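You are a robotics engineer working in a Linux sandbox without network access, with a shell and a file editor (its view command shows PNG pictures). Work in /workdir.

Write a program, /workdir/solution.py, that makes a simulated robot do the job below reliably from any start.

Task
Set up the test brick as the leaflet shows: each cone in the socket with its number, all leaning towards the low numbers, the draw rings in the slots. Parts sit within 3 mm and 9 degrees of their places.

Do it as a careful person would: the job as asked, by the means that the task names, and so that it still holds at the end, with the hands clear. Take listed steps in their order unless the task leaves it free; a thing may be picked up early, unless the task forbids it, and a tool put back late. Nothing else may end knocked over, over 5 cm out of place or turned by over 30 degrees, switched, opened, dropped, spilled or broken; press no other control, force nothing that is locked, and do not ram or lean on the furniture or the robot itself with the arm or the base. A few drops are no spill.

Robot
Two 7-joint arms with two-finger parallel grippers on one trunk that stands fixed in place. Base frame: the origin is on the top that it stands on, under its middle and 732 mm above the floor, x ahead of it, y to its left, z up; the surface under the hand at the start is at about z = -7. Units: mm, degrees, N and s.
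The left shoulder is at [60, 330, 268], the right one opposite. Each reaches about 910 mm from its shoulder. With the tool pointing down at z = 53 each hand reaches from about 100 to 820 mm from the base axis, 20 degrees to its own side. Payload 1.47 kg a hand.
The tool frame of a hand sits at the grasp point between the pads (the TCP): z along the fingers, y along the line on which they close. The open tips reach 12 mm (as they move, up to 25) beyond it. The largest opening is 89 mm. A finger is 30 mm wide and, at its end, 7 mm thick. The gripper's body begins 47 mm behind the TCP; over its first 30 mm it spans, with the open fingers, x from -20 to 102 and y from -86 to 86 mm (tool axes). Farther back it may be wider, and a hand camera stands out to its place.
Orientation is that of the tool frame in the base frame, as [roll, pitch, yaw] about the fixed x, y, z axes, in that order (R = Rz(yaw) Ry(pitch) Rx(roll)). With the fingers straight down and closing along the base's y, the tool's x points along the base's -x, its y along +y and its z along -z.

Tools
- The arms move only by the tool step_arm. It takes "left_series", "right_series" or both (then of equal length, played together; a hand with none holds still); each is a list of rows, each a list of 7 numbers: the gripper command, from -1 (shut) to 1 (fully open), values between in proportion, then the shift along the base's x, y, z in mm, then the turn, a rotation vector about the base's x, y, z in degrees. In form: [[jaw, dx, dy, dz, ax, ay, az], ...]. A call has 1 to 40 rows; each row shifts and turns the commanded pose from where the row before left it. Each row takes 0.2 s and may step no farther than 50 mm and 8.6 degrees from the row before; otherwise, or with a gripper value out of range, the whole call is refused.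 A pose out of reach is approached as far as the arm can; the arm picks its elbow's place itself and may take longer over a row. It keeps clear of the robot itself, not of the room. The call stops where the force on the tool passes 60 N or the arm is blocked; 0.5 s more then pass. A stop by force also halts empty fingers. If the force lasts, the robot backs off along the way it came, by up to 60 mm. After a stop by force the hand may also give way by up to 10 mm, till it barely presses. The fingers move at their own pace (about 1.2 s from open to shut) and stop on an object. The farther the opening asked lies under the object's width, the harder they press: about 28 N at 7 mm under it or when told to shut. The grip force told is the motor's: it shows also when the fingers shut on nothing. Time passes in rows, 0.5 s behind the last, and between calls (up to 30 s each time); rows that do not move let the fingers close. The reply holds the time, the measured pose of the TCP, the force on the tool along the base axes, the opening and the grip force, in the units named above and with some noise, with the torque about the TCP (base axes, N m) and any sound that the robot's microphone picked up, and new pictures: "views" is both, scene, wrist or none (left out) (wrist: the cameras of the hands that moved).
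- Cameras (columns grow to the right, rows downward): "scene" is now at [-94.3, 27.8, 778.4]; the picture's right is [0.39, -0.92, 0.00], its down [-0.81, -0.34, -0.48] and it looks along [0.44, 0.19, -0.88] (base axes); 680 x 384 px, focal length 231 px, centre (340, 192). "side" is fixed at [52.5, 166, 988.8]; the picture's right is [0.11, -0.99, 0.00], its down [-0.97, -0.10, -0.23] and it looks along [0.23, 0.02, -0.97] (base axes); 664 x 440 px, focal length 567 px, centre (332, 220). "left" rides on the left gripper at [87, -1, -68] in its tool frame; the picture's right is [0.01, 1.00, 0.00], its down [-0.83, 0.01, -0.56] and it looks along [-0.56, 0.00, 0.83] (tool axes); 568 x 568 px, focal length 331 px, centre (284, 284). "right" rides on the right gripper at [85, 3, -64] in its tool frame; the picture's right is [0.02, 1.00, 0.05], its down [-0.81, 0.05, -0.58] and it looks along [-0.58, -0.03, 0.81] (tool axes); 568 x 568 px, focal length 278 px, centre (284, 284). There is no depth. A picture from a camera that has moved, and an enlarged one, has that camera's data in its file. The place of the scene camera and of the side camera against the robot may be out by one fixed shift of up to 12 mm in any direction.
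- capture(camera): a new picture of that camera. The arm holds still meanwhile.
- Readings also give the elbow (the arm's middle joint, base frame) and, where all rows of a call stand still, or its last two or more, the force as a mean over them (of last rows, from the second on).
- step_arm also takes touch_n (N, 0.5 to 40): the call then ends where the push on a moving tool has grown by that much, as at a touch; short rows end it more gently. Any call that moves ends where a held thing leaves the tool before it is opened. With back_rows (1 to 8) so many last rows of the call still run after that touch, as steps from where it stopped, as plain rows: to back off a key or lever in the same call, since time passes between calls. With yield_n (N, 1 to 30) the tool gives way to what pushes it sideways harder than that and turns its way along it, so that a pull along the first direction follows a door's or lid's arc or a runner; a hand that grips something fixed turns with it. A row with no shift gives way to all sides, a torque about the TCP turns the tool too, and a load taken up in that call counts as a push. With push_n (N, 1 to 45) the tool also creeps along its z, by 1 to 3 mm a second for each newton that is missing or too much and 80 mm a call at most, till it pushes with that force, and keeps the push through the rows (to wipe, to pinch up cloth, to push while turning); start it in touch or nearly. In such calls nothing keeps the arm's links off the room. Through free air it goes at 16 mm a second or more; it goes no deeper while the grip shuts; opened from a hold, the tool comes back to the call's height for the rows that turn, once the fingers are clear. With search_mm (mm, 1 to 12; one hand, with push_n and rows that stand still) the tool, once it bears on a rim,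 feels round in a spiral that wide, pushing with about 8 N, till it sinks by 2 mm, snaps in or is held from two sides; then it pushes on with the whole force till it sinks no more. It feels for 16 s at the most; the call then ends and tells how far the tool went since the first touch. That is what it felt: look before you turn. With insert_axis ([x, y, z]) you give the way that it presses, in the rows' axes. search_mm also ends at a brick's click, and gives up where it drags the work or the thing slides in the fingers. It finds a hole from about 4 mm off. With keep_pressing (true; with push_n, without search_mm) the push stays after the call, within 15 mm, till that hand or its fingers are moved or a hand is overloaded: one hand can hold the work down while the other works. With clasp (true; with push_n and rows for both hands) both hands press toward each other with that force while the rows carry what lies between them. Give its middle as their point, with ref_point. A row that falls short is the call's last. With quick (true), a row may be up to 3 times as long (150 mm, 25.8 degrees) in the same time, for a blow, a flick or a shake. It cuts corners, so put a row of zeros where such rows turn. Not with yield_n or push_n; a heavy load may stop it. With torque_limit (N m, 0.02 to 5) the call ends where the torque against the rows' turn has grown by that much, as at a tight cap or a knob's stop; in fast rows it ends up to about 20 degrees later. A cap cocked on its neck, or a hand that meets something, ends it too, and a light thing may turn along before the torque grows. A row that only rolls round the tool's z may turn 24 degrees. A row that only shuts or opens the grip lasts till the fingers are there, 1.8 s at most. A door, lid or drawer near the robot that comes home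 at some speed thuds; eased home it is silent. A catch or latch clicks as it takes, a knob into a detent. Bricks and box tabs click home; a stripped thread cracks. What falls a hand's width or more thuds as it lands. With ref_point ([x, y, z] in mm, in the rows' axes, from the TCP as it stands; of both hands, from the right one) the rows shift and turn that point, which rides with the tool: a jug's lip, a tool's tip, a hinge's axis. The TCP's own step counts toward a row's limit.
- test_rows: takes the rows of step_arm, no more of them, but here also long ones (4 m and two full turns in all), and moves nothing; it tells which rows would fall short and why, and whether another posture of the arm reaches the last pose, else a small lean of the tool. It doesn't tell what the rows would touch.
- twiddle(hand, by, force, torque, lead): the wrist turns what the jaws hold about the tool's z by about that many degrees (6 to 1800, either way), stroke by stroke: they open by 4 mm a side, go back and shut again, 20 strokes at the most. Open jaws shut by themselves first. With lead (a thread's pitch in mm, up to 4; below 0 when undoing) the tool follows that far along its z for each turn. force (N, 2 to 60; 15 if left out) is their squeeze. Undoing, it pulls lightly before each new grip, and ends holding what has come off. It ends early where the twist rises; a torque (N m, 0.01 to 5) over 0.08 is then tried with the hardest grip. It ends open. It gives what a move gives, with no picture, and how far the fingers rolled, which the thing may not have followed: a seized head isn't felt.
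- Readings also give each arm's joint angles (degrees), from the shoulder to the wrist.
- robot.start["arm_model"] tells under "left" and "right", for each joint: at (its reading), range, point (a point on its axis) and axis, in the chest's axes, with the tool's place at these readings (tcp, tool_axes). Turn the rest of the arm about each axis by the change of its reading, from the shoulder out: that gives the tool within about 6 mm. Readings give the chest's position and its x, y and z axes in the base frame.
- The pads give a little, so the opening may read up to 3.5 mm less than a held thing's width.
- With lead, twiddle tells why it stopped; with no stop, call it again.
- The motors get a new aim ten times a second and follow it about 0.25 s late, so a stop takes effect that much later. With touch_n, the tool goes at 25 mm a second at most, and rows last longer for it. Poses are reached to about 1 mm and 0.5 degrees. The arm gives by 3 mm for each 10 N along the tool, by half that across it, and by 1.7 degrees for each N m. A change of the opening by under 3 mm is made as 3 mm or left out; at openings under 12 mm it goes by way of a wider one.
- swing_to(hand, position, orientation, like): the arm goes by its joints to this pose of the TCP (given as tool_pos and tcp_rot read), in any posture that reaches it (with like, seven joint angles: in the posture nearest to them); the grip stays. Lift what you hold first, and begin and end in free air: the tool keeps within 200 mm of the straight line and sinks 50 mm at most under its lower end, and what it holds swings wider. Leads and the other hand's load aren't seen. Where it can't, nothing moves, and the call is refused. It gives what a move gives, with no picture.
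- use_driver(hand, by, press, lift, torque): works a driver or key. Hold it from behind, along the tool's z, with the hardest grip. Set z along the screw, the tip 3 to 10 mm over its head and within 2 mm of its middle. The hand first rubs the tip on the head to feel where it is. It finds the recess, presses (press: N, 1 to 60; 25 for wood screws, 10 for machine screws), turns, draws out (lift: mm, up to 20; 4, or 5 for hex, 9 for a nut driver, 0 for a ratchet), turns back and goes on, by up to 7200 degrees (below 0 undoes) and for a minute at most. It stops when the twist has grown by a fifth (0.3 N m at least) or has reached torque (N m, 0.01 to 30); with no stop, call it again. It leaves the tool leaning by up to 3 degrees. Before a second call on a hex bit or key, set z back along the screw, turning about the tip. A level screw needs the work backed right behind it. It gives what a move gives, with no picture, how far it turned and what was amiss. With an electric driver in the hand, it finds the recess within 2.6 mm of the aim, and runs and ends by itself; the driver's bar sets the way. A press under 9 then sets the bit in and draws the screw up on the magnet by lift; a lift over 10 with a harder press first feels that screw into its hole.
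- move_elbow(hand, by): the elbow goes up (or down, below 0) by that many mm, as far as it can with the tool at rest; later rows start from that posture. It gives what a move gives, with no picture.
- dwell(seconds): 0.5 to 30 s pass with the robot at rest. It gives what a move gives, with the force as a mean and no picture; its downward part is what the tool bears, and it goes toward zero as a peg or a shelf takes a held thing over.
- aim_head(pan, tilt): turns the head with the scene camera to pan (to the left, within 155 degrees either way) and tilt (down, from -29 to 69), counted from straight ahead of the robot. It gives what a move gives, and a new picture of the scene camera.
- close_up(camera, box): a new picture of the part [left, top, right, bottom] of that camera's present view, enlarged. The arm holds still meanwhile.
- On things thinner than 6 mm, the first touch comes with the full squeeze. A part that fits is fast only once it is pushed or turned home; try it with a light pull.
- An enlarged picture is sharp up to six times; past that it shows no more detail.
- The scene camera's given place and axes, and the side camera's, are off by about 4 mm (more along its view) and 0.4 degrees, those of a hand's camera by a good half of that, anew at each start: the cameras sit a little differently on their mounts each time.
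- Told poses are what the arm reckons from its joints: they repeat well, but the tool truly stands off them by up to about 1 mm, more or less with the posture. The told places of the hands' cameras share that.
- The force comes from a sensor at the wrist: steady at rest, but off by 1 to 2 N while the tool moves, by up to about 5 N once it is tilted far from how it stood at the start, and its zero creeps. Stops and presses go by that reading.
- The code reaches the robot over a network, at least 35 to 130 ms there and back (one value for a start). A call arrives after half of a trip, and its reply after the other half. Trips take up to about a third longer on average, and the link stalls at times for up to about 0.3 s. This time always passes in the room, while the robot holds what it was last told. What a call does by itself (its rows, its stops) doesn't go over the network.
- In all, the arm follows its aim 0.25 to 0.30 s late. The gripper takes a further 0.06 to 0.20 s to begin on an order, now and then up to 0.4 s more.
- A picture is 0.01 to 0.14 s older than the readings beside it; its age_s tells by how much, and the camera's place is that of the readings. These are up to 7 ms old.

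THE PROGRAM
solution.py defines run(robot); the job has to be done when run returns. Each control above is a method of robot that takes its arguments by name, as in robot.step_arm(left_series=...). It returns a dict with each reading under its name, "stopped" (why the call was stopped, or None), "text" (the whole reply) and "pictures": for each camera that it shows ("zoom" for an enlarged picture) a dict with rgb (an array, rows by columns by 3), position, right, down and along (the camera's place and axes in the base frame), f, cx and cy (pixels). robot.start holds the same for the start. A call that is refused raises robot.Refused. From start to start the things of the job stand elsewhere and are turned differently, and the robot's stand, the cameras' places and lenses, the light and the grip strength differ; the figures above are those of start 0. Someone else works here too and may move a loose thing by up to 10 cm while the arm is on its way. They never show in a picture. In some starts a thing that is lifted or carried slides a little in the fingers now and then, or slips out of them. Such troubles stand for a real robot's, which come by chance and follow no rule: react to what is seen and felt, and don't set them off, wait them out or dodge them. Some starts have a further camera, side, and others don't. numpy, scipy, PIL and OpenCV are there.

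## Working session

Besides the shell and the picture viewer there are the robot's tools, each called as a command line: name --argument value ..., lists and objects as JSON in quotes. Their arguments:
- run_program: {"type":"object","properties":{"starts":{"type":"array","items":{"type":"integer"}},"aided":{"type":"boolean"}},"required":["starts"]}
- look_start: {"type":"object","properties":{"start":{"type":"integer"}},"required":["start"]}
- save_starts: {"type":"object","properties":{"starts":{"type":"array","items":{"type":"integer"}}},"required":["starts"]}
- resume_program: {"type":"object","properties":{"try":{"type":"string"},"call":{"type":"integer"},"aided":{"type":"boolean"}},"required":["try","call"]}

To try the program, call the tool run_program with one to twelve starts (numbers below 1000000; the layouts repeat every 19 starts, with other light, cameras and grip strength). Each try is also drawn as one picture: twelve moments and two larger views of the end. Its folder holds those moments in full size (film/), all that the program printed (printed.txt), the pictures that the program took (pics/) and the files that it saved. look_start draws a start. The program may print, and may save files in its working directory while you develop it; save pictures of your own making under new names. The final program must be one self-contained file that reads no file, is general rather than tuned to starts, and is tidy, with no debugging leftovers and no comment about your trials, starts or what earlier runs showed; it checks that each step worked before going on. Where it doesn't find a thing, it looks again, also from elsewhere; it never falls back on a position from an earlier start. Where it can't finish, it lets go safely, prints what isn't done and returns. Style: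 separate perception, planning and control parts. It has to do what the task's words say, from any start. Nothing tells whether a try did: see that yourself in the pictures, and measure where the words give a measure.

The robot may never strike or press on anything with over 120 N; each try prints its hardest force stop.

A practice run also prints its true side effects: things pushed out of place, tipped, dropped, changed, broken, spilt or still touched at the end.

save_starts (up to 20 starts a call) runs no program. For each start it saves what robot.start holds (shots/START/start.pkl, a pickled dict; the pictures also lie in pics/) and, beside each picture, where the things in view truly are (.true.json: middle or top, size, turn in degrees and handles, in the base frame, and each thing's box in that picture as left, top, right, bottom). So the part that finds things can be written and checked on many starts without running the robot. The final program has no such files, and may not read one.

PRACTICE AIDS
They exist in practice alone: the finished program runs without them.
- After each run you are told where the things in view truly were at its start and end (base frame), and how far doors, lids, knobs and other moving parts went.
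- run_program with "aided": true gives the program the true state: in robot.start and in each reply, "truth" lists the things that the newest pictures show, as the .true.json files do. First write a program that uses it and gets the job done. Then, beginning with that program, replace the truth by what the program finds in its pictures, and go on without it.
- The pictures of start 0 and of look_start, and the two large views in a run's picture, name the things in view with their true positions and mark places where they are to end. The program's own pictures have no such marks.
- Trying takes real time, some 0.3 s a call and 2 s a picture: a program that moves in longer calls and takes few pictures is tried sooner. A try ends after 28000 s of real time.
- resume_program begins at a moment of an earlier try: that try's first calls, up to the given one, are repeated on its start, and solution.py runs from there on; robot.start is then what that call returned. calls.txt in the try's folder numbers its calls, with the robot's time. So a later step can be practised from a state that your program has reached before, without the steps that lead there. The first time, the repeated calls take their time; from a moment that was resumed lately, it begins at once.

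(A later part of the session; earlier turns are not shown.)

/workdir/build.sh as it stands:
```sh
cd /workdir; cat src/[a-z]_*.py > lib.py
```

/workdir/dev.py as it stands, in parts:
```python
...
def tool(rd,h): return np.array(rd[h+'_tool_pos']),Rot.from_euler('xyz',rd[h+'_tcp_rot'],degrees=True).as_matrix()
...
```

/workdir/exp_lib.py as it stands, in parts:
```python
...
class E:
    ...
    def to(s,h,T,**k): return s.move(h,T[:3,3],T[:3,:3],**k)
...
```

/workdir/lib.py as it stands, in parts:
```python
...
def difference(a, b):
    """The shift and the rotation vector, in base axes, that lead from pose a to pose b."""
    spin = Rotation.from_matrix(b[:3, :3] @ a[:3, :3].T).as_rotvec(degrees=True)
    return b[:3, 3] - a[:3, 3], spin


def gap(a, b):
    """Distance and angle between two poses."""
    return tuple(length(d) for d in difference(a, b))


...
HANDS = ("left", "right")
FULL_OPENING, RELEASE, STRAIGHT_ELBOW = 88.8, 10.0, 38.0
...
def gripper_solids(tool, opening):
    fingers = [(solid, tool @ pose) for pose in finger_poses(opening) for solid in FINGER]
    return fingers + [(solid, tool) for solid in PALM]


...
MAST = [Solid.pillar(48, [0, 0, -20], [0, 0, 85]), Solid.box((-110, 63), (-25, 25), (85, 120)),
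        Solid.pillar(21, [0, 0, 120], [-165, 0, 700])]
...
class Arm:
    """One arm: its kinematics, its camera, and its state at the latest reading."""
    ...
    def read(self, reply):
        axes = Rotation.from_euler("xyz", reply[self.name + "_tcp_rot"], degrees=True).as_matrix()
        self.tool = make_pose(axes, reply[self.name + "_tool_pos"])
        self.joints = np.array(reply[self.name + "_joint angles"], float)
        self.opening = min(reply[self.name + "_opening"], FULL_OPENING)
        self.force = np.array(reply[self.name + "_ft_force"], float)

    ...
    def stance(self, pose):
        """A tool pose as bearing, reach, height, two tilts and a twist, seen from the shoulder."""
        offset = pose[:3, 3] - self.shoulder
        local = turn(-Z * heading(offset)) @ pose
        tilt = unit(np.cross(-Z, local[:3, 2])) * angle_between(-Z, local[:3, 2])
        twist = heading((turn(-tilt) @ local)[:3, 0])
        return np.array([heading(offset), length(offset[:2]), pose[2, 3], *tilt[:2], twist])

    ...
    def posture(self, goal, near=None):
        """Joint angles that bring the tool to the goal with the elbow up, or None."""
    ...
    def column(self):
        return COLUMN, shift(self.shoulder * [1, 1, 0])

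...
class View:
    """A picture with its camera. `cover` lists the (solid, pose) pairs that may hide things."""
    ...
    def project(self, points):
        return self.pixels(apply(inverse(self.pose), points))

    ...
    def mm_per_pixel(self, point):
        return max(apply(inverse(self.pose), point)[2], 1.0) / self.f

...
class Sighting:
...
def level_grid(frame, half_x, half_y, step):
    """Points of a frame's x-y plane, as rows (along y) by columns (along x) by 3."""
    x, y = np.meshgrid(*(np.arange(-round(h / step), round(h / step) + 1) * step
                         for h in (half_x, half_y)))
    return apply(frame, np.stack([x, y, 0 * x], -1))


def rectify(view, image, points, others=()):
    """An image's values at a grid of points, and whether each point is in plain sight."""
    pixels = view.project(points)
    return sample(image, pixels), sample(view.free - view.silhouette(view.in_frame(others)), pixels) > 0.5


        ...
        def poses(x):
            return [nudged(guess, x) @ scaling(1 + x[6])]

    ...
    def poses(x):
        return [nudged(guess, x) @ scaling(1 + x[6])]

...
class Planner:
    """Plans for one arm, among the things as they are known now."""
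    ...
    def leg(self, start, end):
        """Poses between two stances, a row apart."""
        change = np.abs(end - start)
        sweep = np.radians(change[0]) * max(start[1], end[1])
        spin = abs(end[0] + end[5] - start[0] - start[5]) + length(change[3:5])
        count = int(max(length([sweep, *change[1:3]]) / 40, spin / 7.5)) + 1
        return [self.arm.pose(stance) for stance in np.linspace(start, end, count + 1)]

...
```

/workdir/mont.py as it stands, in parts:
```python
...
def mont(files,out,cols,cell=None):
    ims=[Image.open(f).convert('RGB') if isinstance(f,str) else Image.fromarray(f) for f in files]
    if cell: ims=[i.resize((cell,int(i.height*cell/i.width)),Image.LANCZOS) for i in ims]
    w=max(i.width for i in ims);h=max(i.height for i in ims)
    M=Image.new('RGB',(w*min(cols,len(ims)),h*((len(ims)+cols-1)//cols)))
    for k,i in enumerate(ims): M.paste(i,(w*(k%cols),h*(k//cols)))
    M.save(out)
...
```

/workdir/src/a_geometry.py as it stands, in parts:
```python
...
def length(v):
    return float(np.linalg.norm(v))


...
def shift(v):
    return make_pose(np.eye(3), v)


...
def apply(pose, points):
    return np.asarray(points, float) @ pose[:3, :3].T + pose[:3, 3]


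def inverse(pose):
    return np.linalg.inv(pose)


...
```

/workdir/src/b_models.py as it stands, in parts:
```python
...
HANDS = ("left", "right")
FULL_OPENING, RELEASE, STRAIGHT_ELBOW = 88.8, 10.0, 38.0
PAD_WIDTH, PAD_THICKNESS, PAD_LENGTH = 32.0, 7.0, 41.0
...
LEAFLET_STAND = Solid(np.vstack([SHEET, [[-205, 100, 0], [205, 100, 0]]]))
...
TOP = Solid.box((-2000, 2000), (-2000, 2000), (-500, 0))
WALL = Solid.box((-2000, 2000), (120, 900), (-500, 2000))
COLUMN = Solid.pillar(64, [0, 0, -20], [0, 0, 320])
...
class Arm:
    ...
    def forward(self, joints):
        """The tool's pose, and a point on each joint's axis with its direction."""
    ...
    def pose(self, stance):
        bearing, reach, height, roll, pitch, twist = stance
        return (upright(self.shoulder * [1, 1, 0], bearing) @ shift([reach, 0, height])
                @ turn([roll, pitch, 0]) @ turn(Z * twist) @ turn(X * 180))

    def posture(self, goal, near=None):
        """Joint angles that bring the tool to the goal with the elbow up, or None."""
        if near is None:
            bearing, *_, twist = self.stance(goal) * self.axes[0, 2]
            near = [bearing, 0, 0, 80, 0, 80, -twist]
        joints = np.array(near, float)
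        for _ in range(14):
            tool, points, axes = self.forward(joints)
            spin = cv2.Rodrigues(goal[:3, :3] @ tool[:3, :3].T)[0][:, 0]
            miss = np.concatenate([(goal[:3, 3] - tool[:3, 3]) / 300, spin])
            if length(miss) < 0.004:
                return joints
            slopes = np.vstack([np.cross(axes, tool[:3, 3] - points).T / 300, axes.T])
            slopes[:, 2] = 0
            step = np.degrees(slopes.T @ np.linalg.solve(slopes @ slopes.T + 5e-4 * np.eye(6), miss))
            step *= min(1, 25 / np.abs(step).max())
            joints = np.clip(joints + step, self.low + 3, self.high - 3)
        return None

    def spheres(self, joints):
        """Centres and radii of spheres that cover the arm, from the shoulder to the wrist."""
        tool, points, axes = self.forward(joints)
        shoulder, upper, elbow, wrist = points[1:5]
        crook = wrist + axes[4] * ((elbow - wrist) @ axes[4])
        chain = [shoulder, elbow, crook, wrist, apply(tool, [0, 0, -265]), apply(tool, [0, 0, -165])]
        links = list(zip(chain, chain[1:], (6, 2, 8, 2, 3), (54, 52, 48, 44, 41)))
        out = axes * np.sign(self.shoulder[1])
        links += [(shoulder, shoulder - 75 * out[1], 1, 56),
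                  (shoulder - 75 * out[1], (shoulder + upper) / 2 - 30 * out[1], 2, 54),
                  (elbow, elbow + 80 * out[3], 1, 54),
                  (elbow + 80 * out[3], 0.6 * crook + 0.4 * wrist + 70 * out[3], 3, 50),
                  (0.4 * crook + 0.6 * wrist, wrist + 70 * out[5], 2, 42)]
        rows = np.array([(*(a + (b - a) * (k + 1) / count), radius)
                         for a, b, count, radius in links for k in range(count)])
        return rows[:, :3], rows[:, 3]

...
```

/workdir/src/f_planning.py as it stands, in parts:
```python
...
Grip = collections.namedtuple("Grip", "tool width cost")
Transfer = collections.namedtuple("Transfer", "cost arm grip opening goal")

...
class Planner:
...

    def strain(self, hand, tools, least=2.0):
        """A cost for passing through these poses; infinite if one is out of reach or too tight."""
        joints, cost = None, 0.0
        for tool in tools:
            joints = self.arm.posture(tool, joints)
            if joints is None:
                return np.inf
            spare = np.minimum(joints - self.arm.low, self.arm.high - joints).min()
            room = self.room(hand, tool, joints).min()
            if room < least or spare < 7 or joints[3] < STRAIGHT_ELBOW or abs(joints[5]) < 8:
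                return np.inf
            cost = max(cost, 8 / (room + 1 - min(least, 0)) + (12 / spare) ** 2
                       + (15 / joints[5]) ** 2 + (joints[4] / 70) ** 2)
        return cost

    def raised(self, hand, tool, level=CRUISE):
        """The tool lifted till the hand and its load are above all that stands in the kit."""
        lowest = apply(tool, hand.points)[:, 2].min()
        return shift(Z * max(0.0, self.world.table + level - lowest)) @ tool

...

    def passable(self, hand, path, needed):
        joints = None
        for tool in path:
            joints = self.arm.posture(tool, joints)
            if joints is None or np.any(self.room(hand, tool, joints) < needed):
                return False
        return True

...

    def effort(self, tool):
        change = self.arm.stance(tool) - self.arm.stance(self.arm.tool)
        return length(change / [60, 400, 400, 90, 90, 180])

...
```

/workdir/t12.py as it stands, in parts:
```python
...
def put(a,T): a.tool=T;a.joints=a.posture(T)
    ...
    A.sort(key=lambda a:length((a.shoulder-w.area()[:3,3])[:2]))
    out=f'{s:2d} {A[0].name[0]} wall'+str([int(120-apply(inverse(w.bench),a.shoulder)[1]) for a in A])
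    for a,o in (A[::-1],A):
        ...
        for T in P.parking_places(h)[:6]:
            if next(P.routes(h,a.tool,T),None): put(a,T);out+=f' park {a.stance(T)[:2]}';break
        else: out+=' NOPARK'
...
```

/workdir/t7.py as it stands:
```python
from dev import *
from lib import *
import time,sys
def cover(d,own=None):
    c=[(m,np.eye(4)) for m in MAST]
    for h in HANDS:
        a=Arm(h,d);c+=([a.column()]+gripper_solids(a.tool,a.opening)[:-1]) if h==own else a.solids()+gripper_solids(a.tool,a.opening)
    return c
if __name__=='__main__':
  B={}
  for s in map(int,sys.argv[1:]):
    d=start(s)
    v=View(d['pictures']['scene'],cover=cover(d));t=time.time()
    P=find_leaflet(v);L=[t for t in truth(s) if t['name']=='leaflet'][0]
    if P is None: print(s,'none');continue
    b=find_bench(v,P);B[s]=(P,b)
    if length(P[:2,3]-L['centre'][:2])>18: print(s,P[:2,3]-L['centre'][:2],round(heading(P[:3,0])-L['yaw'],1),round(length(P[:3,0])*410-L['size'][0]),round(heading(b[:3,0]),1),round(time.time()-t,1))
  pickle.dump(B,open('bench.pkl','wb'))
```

View /workdir/v/m.png

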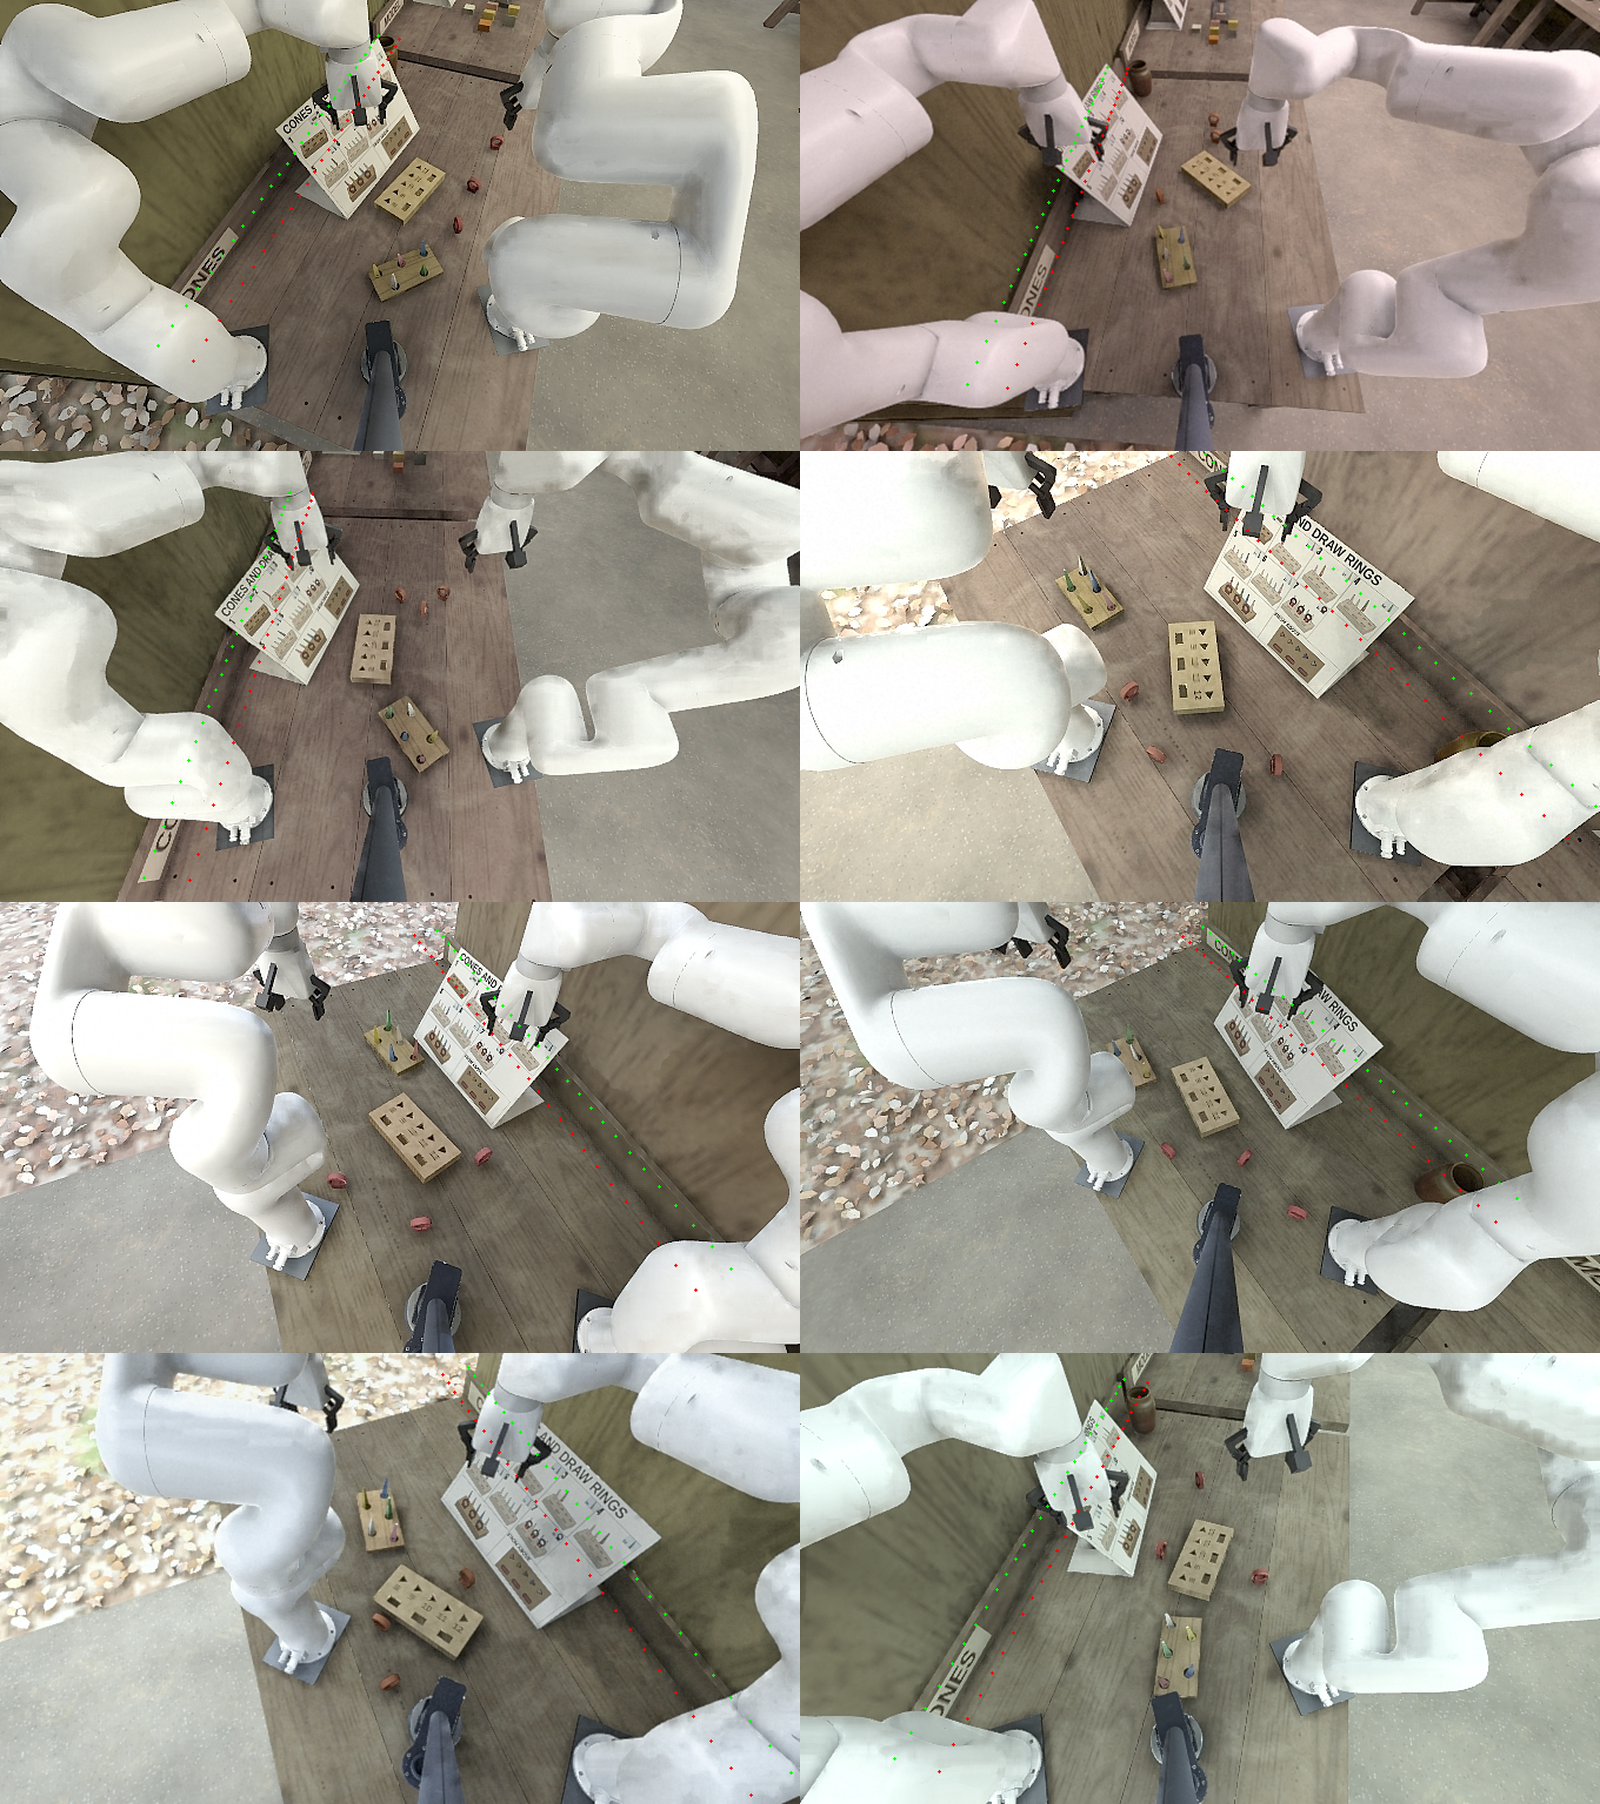

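```bash
cd /workdir && cat > src/g_control.py <<'E'


# ======================================================================================
# Control
# ======================================================================================

class Setback(Exception):
    """A step did not work out."""


class Body:
    """Moves the arms and takes pictures; keeps the arms' state up to date."""

    def __init__(self, robot):
        self.robot = robot
        self.arms = [Arm(name, robot.start) for name in HANDS]
        self.jaw = {arm: 1.0 for arm in self.arms}
        self.pictures = dict(robot.start["pictures"])

    def other(self, arm):
        return self.arms[arm is self.arms[0]]

    def call(self, control, **arguments):
        try:
            reply = getattr(self.robot, control)(**arguments)
        except self.robot.Refused as refusal:
            raise Setback(f"{control} was refused: {refusal}") from None
        for arm in self.arms:
            if arm.name + "_tool_pos" in reply:
                arm.read(reply)
        self.pictures.update(reply.get("pictures") or {})
        return reply

    def rows(self, arm, path, step, spin):
        rows = []
        for start, end in zip([arm.tool, *path], path):
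            distance, angle = gap(start, end)
            count = int(max(distance / step, angle / spin)) + 1
            change = np.concatenate(difference(start, end)) / count
            rows += [[self.jaw[arm], *change.tolist()]] * count
        return rows

    def reaches(self, arm, path):
        """Whether the robot itself expects to follow this path."""
        stride = len(path) // 38 + 1
        rows = self.rows(arm, path[::-stride][::-1], 1000, 180)
        reply = self.call("test_rows", **{arm.name + "_series": rows})
        return not any("fall short" in key for key in reply)

    def follow(self, arm, path, step=48.0, **options):
        """Moves the tool through the poses. Returns why it was stopped, or None."""
        rows = self.rows(arm, path, step, 8.4)
        for first in range(0, len(rows), 40):
            series = {arm.name + "_series": rows[first:first + 40]}
            stopped = self.call("step_arm", **series, **options)["stopped"]
            if stopped:
                return stopped
        return None

    def move(self, arm, path, **options):
        stopped = self.follow(arm, path, **options)
        if stopped:
            raise Setback(stopped)

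    def settle(self, arm, tool, within=0.3):
        """Brings the measured pose on to the wanted one."""
        for _ in range(4):
            distance, angle = gap(arm.tool, tool)
            if distance < within and angle < 1.5 * within:
                return
            self.move(arm, [tool], step=15)

    def grip(self, arm, opening):
        self.jaw[arm] = float(np.clip(2 * opening / FULL_OPENING - 1, -1, 1))
        self.follow(arm, [arm.tool])

    def cover(self, camera):
        """The robot's own solids, which may hide things from that camera."""
        solids = [(solid, np.eye(4)) for solid in MAST]
        for arm in self.arms:
            hand = gripper_solids(arm.tool, arm.opening)
            solids += hand[:-1] + [arm.column()] if arm.name == camera else hand + arm.solids()
        return solids

    def view(self, camera, picture):
        """A picture just taken, with the camera's place corrected as far as that is known."""
        offset = np.zeros(3)
        for arm in self.arms:
            if arm.name == camera and arm.correction is not None:
                offset = arm.tool[:3, :3] @ arm.correction
        return View(picture, offset, self.cover(camera))

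    def look(self, camera):
        return self.view(camera, self.call("capture", camera=camera)["pictures"][camera])

    def zoom(self, camera, points, margin):
        """An enlarged view of the points, with a margin in mm."""
        lens = View(self.pictures[camera])
        for arm in self.arms:
            if arm.name == camera:
                lens.pose = arm.tool @ arm.camera
        pixels = np.clip(lens.project(points), 0, lens.size)
        extent = np.ptp(pixels, axis=0) + 2 * margin / lens.mm_per_pixel(np.mean(points, 0))
        half = lens.size / 2 * np.clip((extent / lens.size).max(), 1 / 6, 1)
        middle = np.clip((pixels.min(0) + pixels.max(0)) / 2, half, lens.size - half)
        box = np.round([*middle - half, *middle + half]).astype(int).tolist()
        return self.view(camera, self.call("close_up", camera=camera, box=box)["pictures"]["zoom"])
E
sh build.sh; cat lib.py > solution.py; cat >> solution.py <<'E'
def run(robot):
    np.set_printoptions(precision=0,suppress=True,linewidth=200)
    b=Body(robot);a=b.arms[0]
    P=Planner.__new__(Planner);P.arm=a
    def go(q):
        path=P.leg(a.stance(a.tool),np.array(q,float))[1:]
        r=robot.test_rows(left_series=b.rows(a,path[::-2][::-1],1000,180))
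        ok=not any("fall short" in k for k in r)
        if not ok: print(q,'NO',r['text'][-230:].replace('\n',' '));return
        st=b.follow(a,path)
        print(q,a.joints,a.posture(path[-1]),np.array(gap(a.tool,path[-1])),st or '')
    go([100,400,300,0,0,0]);print(robot.test_rows(left_series=[[1,0,0,10,0,0,0]]))
    for r in (300,250,220,200,180,160,140): go([100,r,70,0,0,0])
    go([100,400,200,0,0,0]);go([100,300,70,0,0,120])
    for r in (250,220,200,180): go([100,r,70,0,0,120])
    go([100,180,180,0,0,120]);go([100,400,200,0,0,-120])
    for r in (250,200): go([100,r,70,0,0,-120])
    go([100,400,200,0,0,-160]);go([100,400,200,0,0,-178]);go([100,400,200,0,0,0])
    go([100,400,200,0,0,160]);go([100,400,200,0,0,0])
    for q in ([100,400,100,45,0,0],[100,400,100,-45,0,0],[100,400,100,0,45,0],[100,200,100,0,45,0],[100,400,100,0,-45,0],[100,400,100,20,-45,0],[100,600,100,0,0,0],[100,700,70,0,0,0],[100,725,70,0,0,0],[100,735,70,0,0,0],[100,870,70,0,-45,0],[100,870,70,20,-45,0],[100,900,70,20,-45,0],[100,500,200,0,0,0]): go(q)
E
```

```text
(no output)
```

run_program --starts '[11]' --aided true

```text
start 11: the program ran to its end; ended at 82 s after 72 calls; force stops 0; side effects: none; picture: runs/006_start11/film.png
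truly, at the start (base frame, mm): firing cone middle [347.0, 505.0, 34.0], turned 97.0 degrees; firing cone middle [339.0, 385.0, 34.0], turned -99.0 degrees; firing cone middle [309.0, 460.0, 34.0], turned -64.0 degrees; firing cone middle [369.0, 440.0, 34.0], turned 152.0 degrees; firing cone middle [392.0, 378.0, 34.0], turned 153.0 degrees; draw ring middle [194.0, 107.0, 18.0], turned -26.0 degrees; draw ring middle [467.0, 81.0, 18.0], turned 50.0 degrees; draw ring middle [436.0, 157.0, 18.0], turned -169.0 degrees; leaflet middle [648.0, 241.0, 135.0], turned -88.0 degrees; cone holder middle [347.0, 431.0, 0.0], turned -69.0 degrees; test brick middle [318.0, 172.0, 6.0], turned -94.0 degrees; brush jar middle [595.0, -333.0, 61.0], turned -132.0 degrees
truly, at the end (base frame, mm): firing cone middle [347.0, 505.0, 34.0], turned 97.0 degrees; firing cone middle [339.0, 385.0, 34.0], turned -99.0 degrees; firing cone middle [309.0, 460.0, 34.0], turned -64.0 degrees; firing cone middle [369.0, 440.0, 34.0], turned 152.0 degrees; firing cone middle [392.0, 378.0, 34.0], turned 153.0 degrees; draw ring middle [194.0, 107.0, 18.0], turned -26.0 degrees; draw ring middle [467.0, 81.0, 18.0], turned 50.0 degrees; draw ring middle [436.0, 157.0, 18.0], turned -169.0 degrees; leaflet middle [648.0, 241.0, 135.0], turned -88.0 degrees; test brick middle [318.0, 172.0, 6.0], turned -94.0 degrees; brush jar middle [595.0, -333.0, 61.0], turned -132.0 degrees
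101. -65.] [-100.  -27.    0.  172.    0.   35. -120.] [0. 0.] 
[100, 200, 70, 0, 0, -120] [-43. -98. -74. 174. -76.  99. -69.] None [1. 0.] 
[100, 400, 200, 0, 0, -160] [   2.  -83.  -64.  126.  -68.  107. -107.] [-100.  -11.    0.  134.    0.   57. -160.] [1. 1.] 
[100, 400, 200, 0, 0, -178] [   2.  -85.  -64.  127.  -70.  107. -125.] None [1. 0.] 
[100, 400, 200, 0, 0, 0] [-10. -59. -70. 129. -54.  84.  43.] [-100.  -11.    0.  134.    0.   57.   -0.] [1. 0.] 
[100, 400, 200, 0, 0, 160] [-42. -20. -54. 133. -19.  60. 175.] [-100.  -11.    0.  134.    0.   57.  160.] [1. 0.] 
[100, 400, 200, 0, 0, 0] [-17. -45. -70. 131. -43.  74.  35.] [-100.  -11.    0.  134.    0.   57.   -0.] [1. 0.] 
[100, 400, 100, 45, 0, 0] [  40.  -26. -115.  130.  -63.   82.   62.] [-79.  11.   0. 132. -47.  65.  52.] [2. 0.] 
[100, 400, 100, -45, 0, 0] [-20. -68. -97. 134. -30.  55.   7.] [-121.   11.    0.  132.   47.   65.  -52.] [2. 0.] 
[100, 400, 100, 0, 45, 0] [  34.  -55. -117.   93.  -31.  106.   28.] [-100.   34.    0.   95.   -0.   96.   -0.] [1. 0.] 
[100, 200, 100, 0, 45, 0] [ -8. -38. -91. 141. -26.  89.  30.] [-100.    1.    0.  143.   -0.   81.   -0.] [0. 0.] 
[100, 400, 100, 0, -45, 0] [ -32.  -47.  -86.  160. -134.   33.   94.] [-100.    4.    0.  172.   -0.  -41.    0.] [1. 0.] 
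[100, 400, 100, 20, -45, 0] [ -21.  -36.  -76.  162. -122.   54.  100.] [ -95.   -8.    0.  158. -124.   26.  122.] [1. 0.] 
[100, 600, 100, 0, 0, 0] [  32.  -59. -110.   89.  -57.   74.   32.] [-100.   33.    0.   94.    0.   54.   -0.] [1. 1.] 
[100, 700, 70, 0, 0, 0] [  55.  -73. -118.   51.  -59.   81.   19.] [-100.   59.    0.   54.    0.   68.   -0.] [0. 0.] 
[100, 725, 70, 0, 0, 0] [  72.  -91.  -56.   20. -123.  100.    9.] None [3. 0.] 
[100, 735, 70, 0, 0, 0] NO left hand would fall short: row 1 (row 1: the arm is stretched; short by 15.0 mm and 0.0 degrees; no clear posture reaches the last pose from here; it does with the tool turned by [15.0, 3.0, 0.0] degrees about the base axes)
[100, 870, 70, 0, -45, 0] [  72. -102.  -50.   20. -138.   46.   10.] [-100.   81.    0.   34.    0.   20.   -0.] [3. 0.] 
[100, 870, 70, 20, -45, 0] [  75. -102.  -61.   22. -157.   52.   26.] None [2. 0.] 
[100, 900, 70, 20, -45, 0] NO left hand would fall short: row 1 (row 1: the arm is stretched; short by 34.0 mm and 1.0 degrees; no clear posture reaches the last pose from here)
[100, 500, 200, 0, 0, 0] [ 26. -99. -56. 106. -90. 125.  48.] [-100.    7.    0.  113.    0.   60.   -0.] [2. 0.]
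```

```bash
cd /workdir && head -20 runs/006_start11/printed.txt | cut -c1-330
```

```text
[100, 400, 300, 0, 0, 0] [-74. -17. -23. 121.  -7.  75.   6.] [-100.  -15.    0.  121.   -0.   74.   -0.] [1. 0.] 
{'stopped': None, 'text': 'every row is in reach', 'every row is in reach': '', 'truth': [{'name': 'firing cone', 'centre': [347.0, 505.0, 34.0], 'size': [20.0, 17.0, 71.0], 'yaw': 97.0, 'tilt': 0, 'foot_top_z': [-1.0, 69.0]}, {'name': 'firing cone', 'centre': [339.0, 385.0, 34.0], 'size': [20.0, 17.0, 71.0], 'yaw': -99.0, 'tilt
[100, 300, 70, 0, 0, 0] [-76. -16. -27. 162. -14.  33.  10.] [-100.  -15.    0.  163.    0.   32.   -0.] [1. 0.] 
[100, 250, 70, 0, 0, 0] [-81. -29. -25. 172. -20.  37.  13.] [-100.  -27.    0.  172.    0.   35.   -0.] [1. 0.] 
[100, 220, 70, 0, 0, 0] [-84. -38. -23. 177. -22.  40.  14.] [-100.  -36.    0.  178.    0.   39.   -0.] [1. 0.] 
[100, 200, 70, 0, 0, 0] [-86. -46. -22. 181. -22.  46.  14.] None [1. 0.] 
[100, 180, 70, 0, 0, 0] [-68. -67. -53. 181. -53.  66.  33.] None [1. 0.] 
[100, 160, 70, 0, 0, 0] [ -53. -116.  -76.  181.  -75.  116.   48.] None [1. 0.] 
[100, 140, 70, 0, 0, 0] NO left hand would fall short: row 1 (row 1: joint 2, 4 at its end (1 is at the shoulder); short by 20.0 mm and 0.0 degrees; another posture of the arm reaches the last pose)
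[100, 400, 200, 0, 0, 0] [ -0. -79. -66. 127. -66. 103.  52.] [-100.  -11.    0.  134.    0.   57.   -0.] [1. 1.] 
[100, 300, 70, 0, 0, 120] [-23. -73. -80. 156. -74.  79. 172.] [-100.  -15.    0.  163.    0.   32.  120.] [0. 0.] 
[100, 250, 70, 0, 0, 120] [-35. -76. -75. 165. -73.  80. 171.] [-100.  -27.    0.  172.    0.   35.  120.] [0. 0.] 
[100, 220, 70, 0, 0, 120] [-42. -80. -72. 171. -71.  82. 169.] [-100.  -36.    0.  178.    0.   39.  120.] [1. 0.] 
[100, 200, 70, 0, 0, 120] [-48. -82. -70. 175. -69.  83. 167.] None [1. 0.] 
[100, 180, 70, 0, 0, 120] [-56. -86. -67. 179. -67.  86. 163.] None [0. 0.] 
[100, 180, 180, 0, 0, 120] [-48. -85. -39. 167. -39.  95. 164.] [-100.  -66.    0.  170.   -0.   76.  120.] [0. 0.] 
[100, 400, 200, 0, 0, -120] [ 10. -99. -57. 126. -77. 122. -63.] [-100.  -11.    0.  134.    0.   57. -120.] [1. 0.] 
[100, 250, 70, 0, 0, -120] [-30. -98. -78. 164. -80. 101. -65.] [-100.  -27.    0.  172.    0.   35. -120.] [0. 0.] 
[100, 200, 70, 0, 0, -120] [-43. -98. -74. 174. -76.  99. -69.] None [1. 0.] 
[100, 400, 200, 0, 0, -160] [   2.  -83.  -64.  126.  -68.  107. -107.] [-100.  -11.    0.  134.    0.   57. -160.] [1. 1.] 
```

View /workdir/runs/006_start11/film.png

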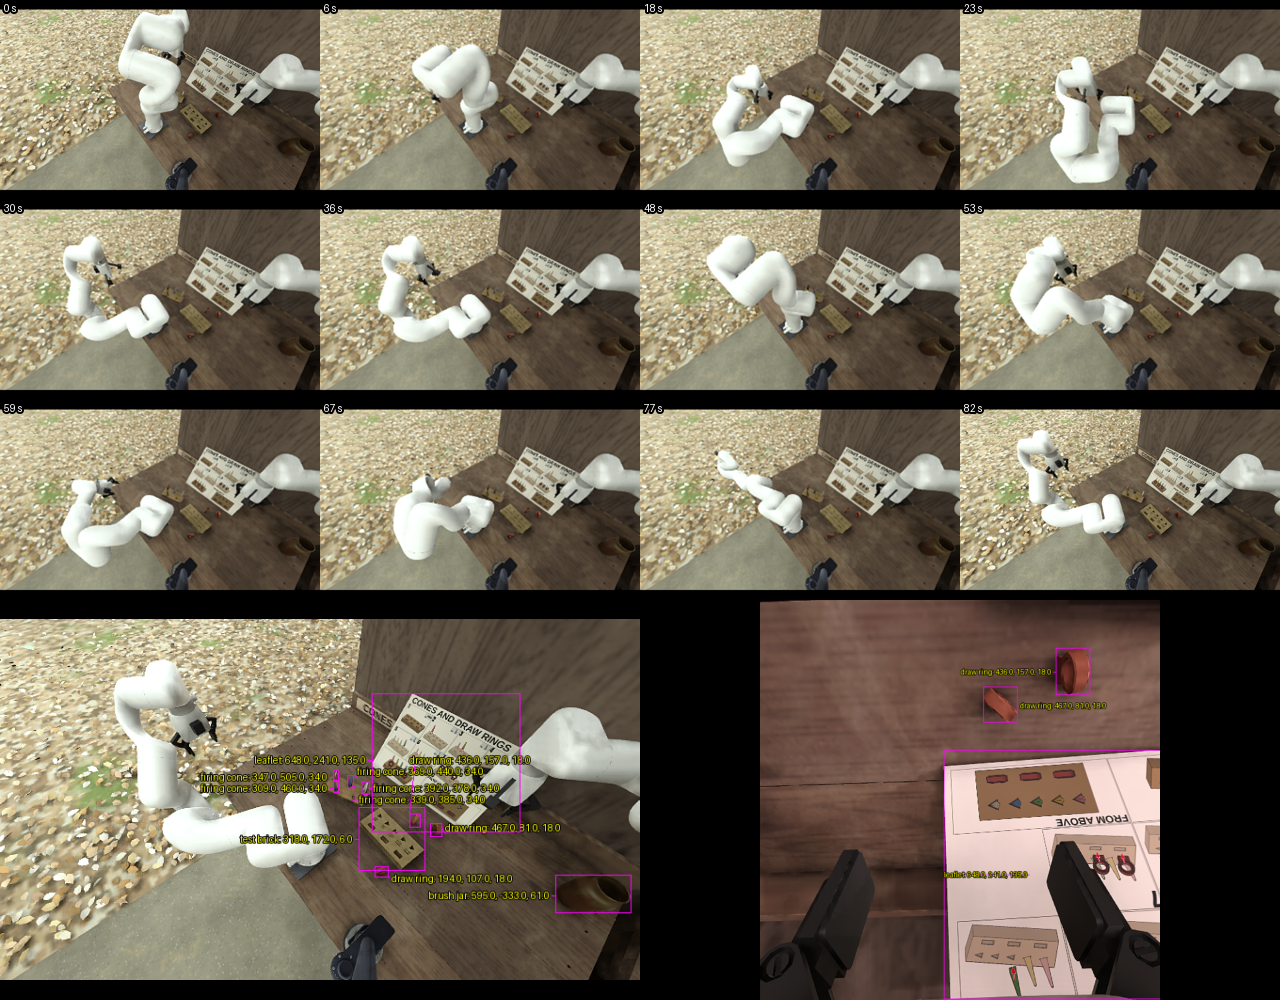

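```bash
cd /workdir && python3 - <<'E'
s=open('src/b_models.py').read()
a=s.index("    def posture(self");b=s.index("    def spheres(self")
s=s[:a]+'''    def track(self, joints, goal, swivel=1.0):
        """The joint angles after the least motion that brings the tool to the goal, or None.

        A small `swivel` keeps the elbow from swinging sideways unless it has to.
        """
        for _ in range(16):
            tool, points, axes = self.forward(joints)
            spin = cv2.Rodrigues(goal[:3, :3] @ tool[:3, :3].T)[0][:, 0]
            miss = np.concatenate([(goal[:3, 3] - tool[:3, 3]) / 300, spin])
            if length(miss) < 0.004:
                return joints
            slopes = np.vstack([np.cross(axes, tool[:3, 3] - points).T / 300, axes.T])
            ease = np.array([1, 1, swivel, 1, 1, 1, 1])
            for _ in range(3):
                damped = (slopes * ease) @ slopes.T + 3e-4 * np.eye(6)
                step = np.degrees(ease * (slopes.T @ np.linalg.solve(damped, miss)))
                blocked = (joints >= self.high) & (step > 0) | (joints <= self.low) & (step < 0)
                if not blocked.any():
                    break
                ease = ease * ~blocked
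            joints = np.clip(joints + step / max(1, np.abs(step).max() / 25), self.low, self.high)
        return None

    def posture(self, goal):
        """Joint angles that bring the tool to the goal with the elbow up, or None."""
        bearing, *_, twist = self.stance(goal) * self.axes[0, 2]
        return self.track(np.array([bearing, 0, 0, 100, 0, 80, -twist]), goal, 0.0)

'''+s[b:]
open('src/b_models.py','w').write(s)
E
sh build.sh; cat > t14.py <<'E'
from t7 import *
import re
d=start(11);a=Arm('left',d);P=Planner.__new__(Planner);P.arm=a
np.set_printoptions(precision=0)
for l in open('runs/006_start11/printed.txt'):
    m=re.match(r'(\[.*?\]) \[(.*?)\]',l)
    if not m: continue
    q=np.array(eval(m[1]),float);j=np.array(m[2].split(),float);k=a.joints
    for T in P.leg(a.stance(a.tool),q):
        k=a.track(k,T) if k is not None else None
    print(q,None if k is None else k-j);a.joints=j;a.tool=a.pose(q)
E
python3 t14.py
```

```text
[100. 400. 300.   0.   0.   0.] [ 0.  0. -0. -0.  0. -0. -0.]
[100. 300.  70.   0.   0.   0.] [-1. -0.  1.  0.  1.  0. -1.]
[100. 250.  70.   0.   0.   0.] [ 0.  0.  0. -1.  1. -0.  0.]
[100. 220.  70.   0.   0.   0.] [ 0.  0. -0. -0.  0.  1.  0.]
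[100. 200.  70.   0.   0.   0.] [-0.  0. -0. -1. -0. -1.  0.]
[100. 180.  70.   0.   0.   0.] [ 1. -1. -1.  0. -1.  1.  1.]
[100. 160.  70.   0.   0.   0.] [ 1.  0.  0.  0. -0. -0.  1.]
[100. 400. 200.   0.   0.   0.] [  5. -12.   5.  -1.  -6.  10.   3.]
[100. 300.  70.   0.   0. 120.] [-1.  0.  0. -0.  0. -0. -0.]
[100. 250.  70.   0.   0. 120.] [ 0. -0. -0.  0.  1.  0. -0.]
[100. 220.  70.   0.   0. 120.] [-0.  1. -0. -0.  0. -0. -0.]
[100. 200.  70.   0.   0. 120.] [-0. -0.  0. -0. -0.  1. -0.]
[100. 180.  70.   0.   0. 120.] [ 1.  0. -0. -0. -0. -0.  1.]
[100. 180. 180.   0.   0. 120.] [ 4. -3. -2. -1. -2.  4.  3.]
[ 100.  400.  200.    0.    0. -120.] [ 1. -0.  0. -0. -0.  0.  0.]
[ 100.  250.   70.    0.    0. -120.] [  5. -18.   0.  -0.  -6.  17.   2.]
[ 100.  200.   70.    0.    0. -120.] [ 1. -3. -1. -0. -1.  4.  1.]
[ 100.  400.  200.    0.    0. -160.] [-0. -1.  0.  1. -1. -0.  0.]
[ 100.  400.  200.    0.    0. -178.] [ 1. -1.  1. -0.  0.  1.  1.]
[100. 400. 200.   0.   0.   0.] [-0.  1.  0.  0.  1. -0. -1.]
[100. 400. 200.   0.   0. 160.] [-0.  0.  0.  0.  1.  0.  0.]
[100. 400. 200.   0.   0.   0.] [ 2. -3. -0. -1. -3.  2.  2.]
[100. 400. 100.  45.   0.   0.] [ 1.  1. -1. -0.  1. -1. -0.]
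[100. 400. 100. -45.   0.   0.] [ 0.  1. -1. -0.  2. -1. -2.]
[100. 400. 100.   0.  45.   0.] [ 0.  1. -1.  0.  1. -0.  0.]
[100. 200. 100.   0.  45.   0.] [ 0.  1. -0.  1.  1. -0. -1.]
[100. 400. 100.   0. -45.   0.] [ 0.  5.  1. -1. -1. -4.  5.]
[100. 400. 100.  20. -45.   0.] [-0.  0.  0.  0. -0. -0.  0.]
[100. 600. 100.   0.   0.   0.] [ 0.  2. -1.  1.  1. -2. -1.]
[100. 700.  70.   0.   0.   0.] [ 1.  0.  0. -1.  0.  0.  0.]
[100. 725.  70.   0.   0.   0.] None
[100. 870.  70.   0. -45.   0.] None
[100. 870.  70.  20. -45.   0.] None
[100. 500. 200.   0.   0.   0.] None
```

```bash
cd /workdir && python3 - <<'E'
s=open('src/b_models.py').read()
a=s.index("    def posture(self");b=s.index("    def spheres(self")
s=s[:a]+'''    def posture(self, goal):
        """Joint angles that bring the tool to the goal with the elbow as high as may be, or None."""
        bearing, *_, twist = self.stance(goal) * self.axes[0, 2]
        upright_elbow = self.track(np.array([bearing, 0, 0, 100, 0, 80, -twist]), goal, 0.0)
        if upright_elbow is not None or length(apply(goal, -250 * Z) - self.shoulder) > 740:
            return upright_elbow
        return self.track(np.array([bearing + 20, -30, -20, 150, -10, 60, -0.9 * twist]), goal)

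'''+s[b:]
s=s.replace("(120, 900)","(150, 900)").replace("88.8, 10.0, 38.0","88.8, 10.0, 30.0")
open('src/b_models.py','w').write(s)
s=open('src/f_planning.py').read()
a=s.index("    def strain(self");b=s.index("    def raised(self")
s=s[:a]+'''    def strain(self, hand, tools, least=2.0):
        """A cost for passing through these poses; infinite if one is out of reach or too tight."""
        joints, cost = self.arm.posture(tools[0]), 0.0
        for tool in tools:
            joints = None if joints is None else self.arm.track(joints, tool)
            if joints is None or joints[3] < STRAIGHT_ELBOW or joints[1] < -85:
                return np.inf
            room = self.room(hand, tool, joints).min()
            if room < least:
                return np.inf
            spare = np.minimum(joints - self.arm.low, self.arm.high - joints).min()
            awkward = (6 / (spare + 6) + (12 / max(abs(joints[5]), 5)) ** 2 + (joints[2] / 50) ** 2
                       + (joints[4] / 100) ** 2 + (STRAIGHT_ELBOW / joints[3]) ** 4)
            cost = max(cost, 8 / (room + 1 - min(least, 0)) + awkward)
        return cost

'''+s[b:]
a=s.index("    def passable(self");b=s.index("    def effort(self")
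s=s[:a]+'''    def rehearse(self, hand, joints, path, needed):
        """The joint angles at the end of a path; None if it lacks the needed room or reach."""
        for tool in path:
            joints = self.arm.track(joints, tool)
            if joints is None or np.any(self.room(hand, tool, joints) < needed):
                return None
        return joints

    def routes(self, hand, joints, start, goal):
        """Paths that go up, across and down again without touching anything."""
        ends = [self.room(hand, start, joints)]
        if (arrival := self.arm.posture(goal)) is not None:
            ends.append(self.room(hand, goal, arrival))
        needed = np.min(ends, 0)
        needed = np.minimum(np.minimum(needed / 2, needed - 2), 12)
        first, last, up, over = (self.arm.stance(tool) for tool in (
            start, goal, self.raised(hand, start), self.raised(hand, goal)))
        detours = itertools.product((0, 60, 130, 220), (0, -70, 70, -160), (0, -70, 70, -160))
        for rise, *bulges in sorted(detours, key=lambda d: np.abs(d).sum()):
            middle = [stance + [0, bulge, 0, 0, 0, 0] for stance, bulge in zip((up, over), bulges)]
            for stance in middle:
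                stance[2] = max(stance[2] + rise / 3, min(up[2], over[2]) + rise)
            stances = [first, *middle, last]
            path = [pose for a, b in zip(stances, stances[1:]) if length(b - a) > 0.5
                    for pose in self.leg(a, b)][1:-1] + [goal]
            if (end := self.rehearse(hand, joints, path, needed)) is not None:
                yield Route(path, end)

'''+s[b:]
s=s.replace('Transfer = collections','Route = collections.namedtuple("Route", "path joints")\nTransfer = collections')
open('src/f_planning.py','w').write(s)
s=open('t12.py').read()
s=s.replace("if next(P.routes(h,a.tool,T),None): put(a,T);","if (r:=next(P.routes(h,a.joints,a.tool,T),None)): a.tool=T;a.joints=r.joints;").replace("int(120-","int(150-")
open('t12.py','w').write(s)
E
sh build.sh; export OMP_NUM_THREADS=1 OPENBLAS_NUM_THREADS=1; python3 t12.py $(seq 0 18) > a.txt & python3 t12.py 20 22 23 28 32 33 34 36 37 > b.txt; wait; cat a.txt b.txt
```

```text
 0 l wall[678, 560] park [-30. 380.] park [105. 380.] 2.8 3.6 3.6 3.4 3.6 4.5 3.4 2.7 7s
 1 r wall[709, 140] NOPARK park [-90. 380.] 10.0/2.3 -/3.2 -/3.1 5.0 3.9 16.2/2.1 4.6 3.2 7s
 2 l wall[734, 225] park [150. 300.] park [105. 380.] 2.7 3.2 3.1 3.3 2.6 4.7 2.9 3.0 8s
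 3 l wall[751, 262] NOPARK park [ 90. 380.] 2.6 3.5 3.0 3.1 -/-/ 13.5/2.3 3.5 4.5 8s
 4 r wall[702, 160] NOPARK park [-105.  380.] -/2.7 13.4/2.7 -/5.1/ -/2.7 4.2 7.0/-/ 7.1/9.0/ 2.8 7s
 5 l wall[675, 718] park [-15. 380.] park [135. 380.] 4.1 3.1 3.2 3.9 3.3 4.5 4.1 4.0 6s
 6 r wall[808, 252] park [-150.  300.] park [-75. 380.] 2.4 3.4 3.6 3.4 3.4 3.7 2.5 2.8 8s
 7 l wall[636, 675] park [  0. 380.] park [150. 380.] 2.9 3.1 3.6 3.2 3.1 5.9/-/ 3.1 3.0 5s
 8 r wall[722, 633] park [ 30. 380.] park [-90. 380.] 3.5 3.6 3.5 3.8 3.6 3.0 3.1 2.5 5s
 9 l wall[711, 255] NOPARK park [105. 380.] 4.3 3.9 3.6 4.2 3.6 7.0/6.3/ -/3.8 4.8 9s
10 r wall[692, 668] park [ 30. 380.] park [-90. 380.] 3.3 3.4 3.9 3.4 3.8 4.6 3.4 7.1/-/ 5s
11 l wall[732, 734] park [-15. 380.] park [120. 380.] 2.4 3.4 3.0 3.4 2.8 3.7 3.1 2.9 5s
12 r wall[773, 257] park [-150.  300.] park [-90. 380.] 3.0 3.3 3.4 3.2 3.5 2.7 2.8 2.4 8s
13 r wall[780, 129] NOPARK park [-45. 380.] 2.5 3.1 2.8 3.9 2.7 -/-/ 2.5 5.1/-/ 4s
14 l wall[716, 280] NOPARK park [ 90. 380.] 5.9/4.2 6.1/-/ 7.6/-/ 4.7 4.4 8.1/-/ 6.4/4.3 5.3/-/ 11s
15 r wall[730, 160] NOPARK park [-90. 380.] -/2.5 5.1/3.9 12.3/3.0 4.1 3.7 3.0 4.0 2.2 6s
16 l wall[767, 262] NOPARK park [ 75. 380.] 2.2 3.7 3.5 3.2 4.6 3.8 -/2.2 3.0 9s
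17 r wall[742, 104] NOPARK park [-75. 380.] 3.8 8.2/2.9 7.6/2.9 19.3/2.5 -/2.3 3.2 6.9/2.4 6.7/6.0/ 8s
18 l wall[738, 362] park [-75. 300.] park [ 90. 380.] 2.0 2.8 3.3 3.4 3.2 -/4.3 3.1 4.4 5s
20 r wall[708, 137] NOPARK park [-90. 380.] -/2.9 -/3.1 5.7/3.4 5.4/2.9 3.9 8.6/2.1 3.1 2.4 7s
22 l wall[739, 251] NOPARK park [105. 380.] 2.3 3.6 3.2 2.9 6.3/-/ 17.0/2.3 3.6 4.6 9s
23 r wall[702, 160] NOPARK park [-105.  380.] 3.7 3.4 3.3 7.0/5.5/ 3.2 2.5 4.0 2.4 5s
28 l wall[703, 243] NOPARK park [105. 380.] 3.2 3.6 4.3 3.5 3.6 7.0/-/ -/3.8 4.8 9s
32 r wall[784, 134] NOPARK park [-45. 380.] 12.0/2.3 3.1 5.2/3.3 3.0 2.8 -/-/ 7.2/6.2/ 5.1/-/ 4s
33 l wall[698, 264] NOPARK park [ 90. 380.] 13.0/-/ 10.0/6.6/ 8.9/-/ 7.9/-/ 4.6 9.7/6.9/ 8.0/4.3 5.2/-/ 11s
34 r wall[728, 158] NOPARK park [-90. 380.] -/2.6 -/3.8 5.3/2.6 5.8/2.6 3.6 3.4 5.1/2.5 2.2 6s
36 r wall[747, 110] NOPARK park [-75. 380.] -/4.3 -/3.8 -/3.1 -/2.6 -/2.5 11.6/10.4/ 11.6/2.4 10.8/6.0/ 8s
37 l wall[733, 362] NOPARK park [ 90. 380.] -/-/ -/4.7 -/-/ -/-/ -/3.1 13.3/3.9 8.5/2.6 4.6 11s
```

```bash
cd /workdir && cat > t13.py <<'E'
from t7 import *
B=pickle.load(open('bench.pkl','rb'));ims=[]
for s in (1,20,4,13,17,36,15,14,3,9,6,2):
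  for cam in ('scene','side'):
    d=start(s);v=View(d['pictures'][cam],cover=cover(d))
    g=level_grid(B[s][1]@shift([0,200,0]),800,140,2)
    im,seen=rectify(v,v.rgb,g,[(LEAFLET_STAND,B[s][0])]);im=np.clip(255*(im/255)**.6,0,255).astype(np.uint8)*seen[...,None]
    im=np.ascontiguousarray(im[::-1]);
    for y in (100,150,200,250,300): im[int((340-y)/2),::8]=(0,255,255) if y!=150 else (255,0,0)
    cv2.putText(im,f'{s} {apply(inverse(B[s][1]),v.eye)[1:].round()}',(300,130),0,.5,(255,255,0));ims.append(im)
mont(ims,'v/m.png',2)
E
python3 t13.py
```

```text
(no output)
```

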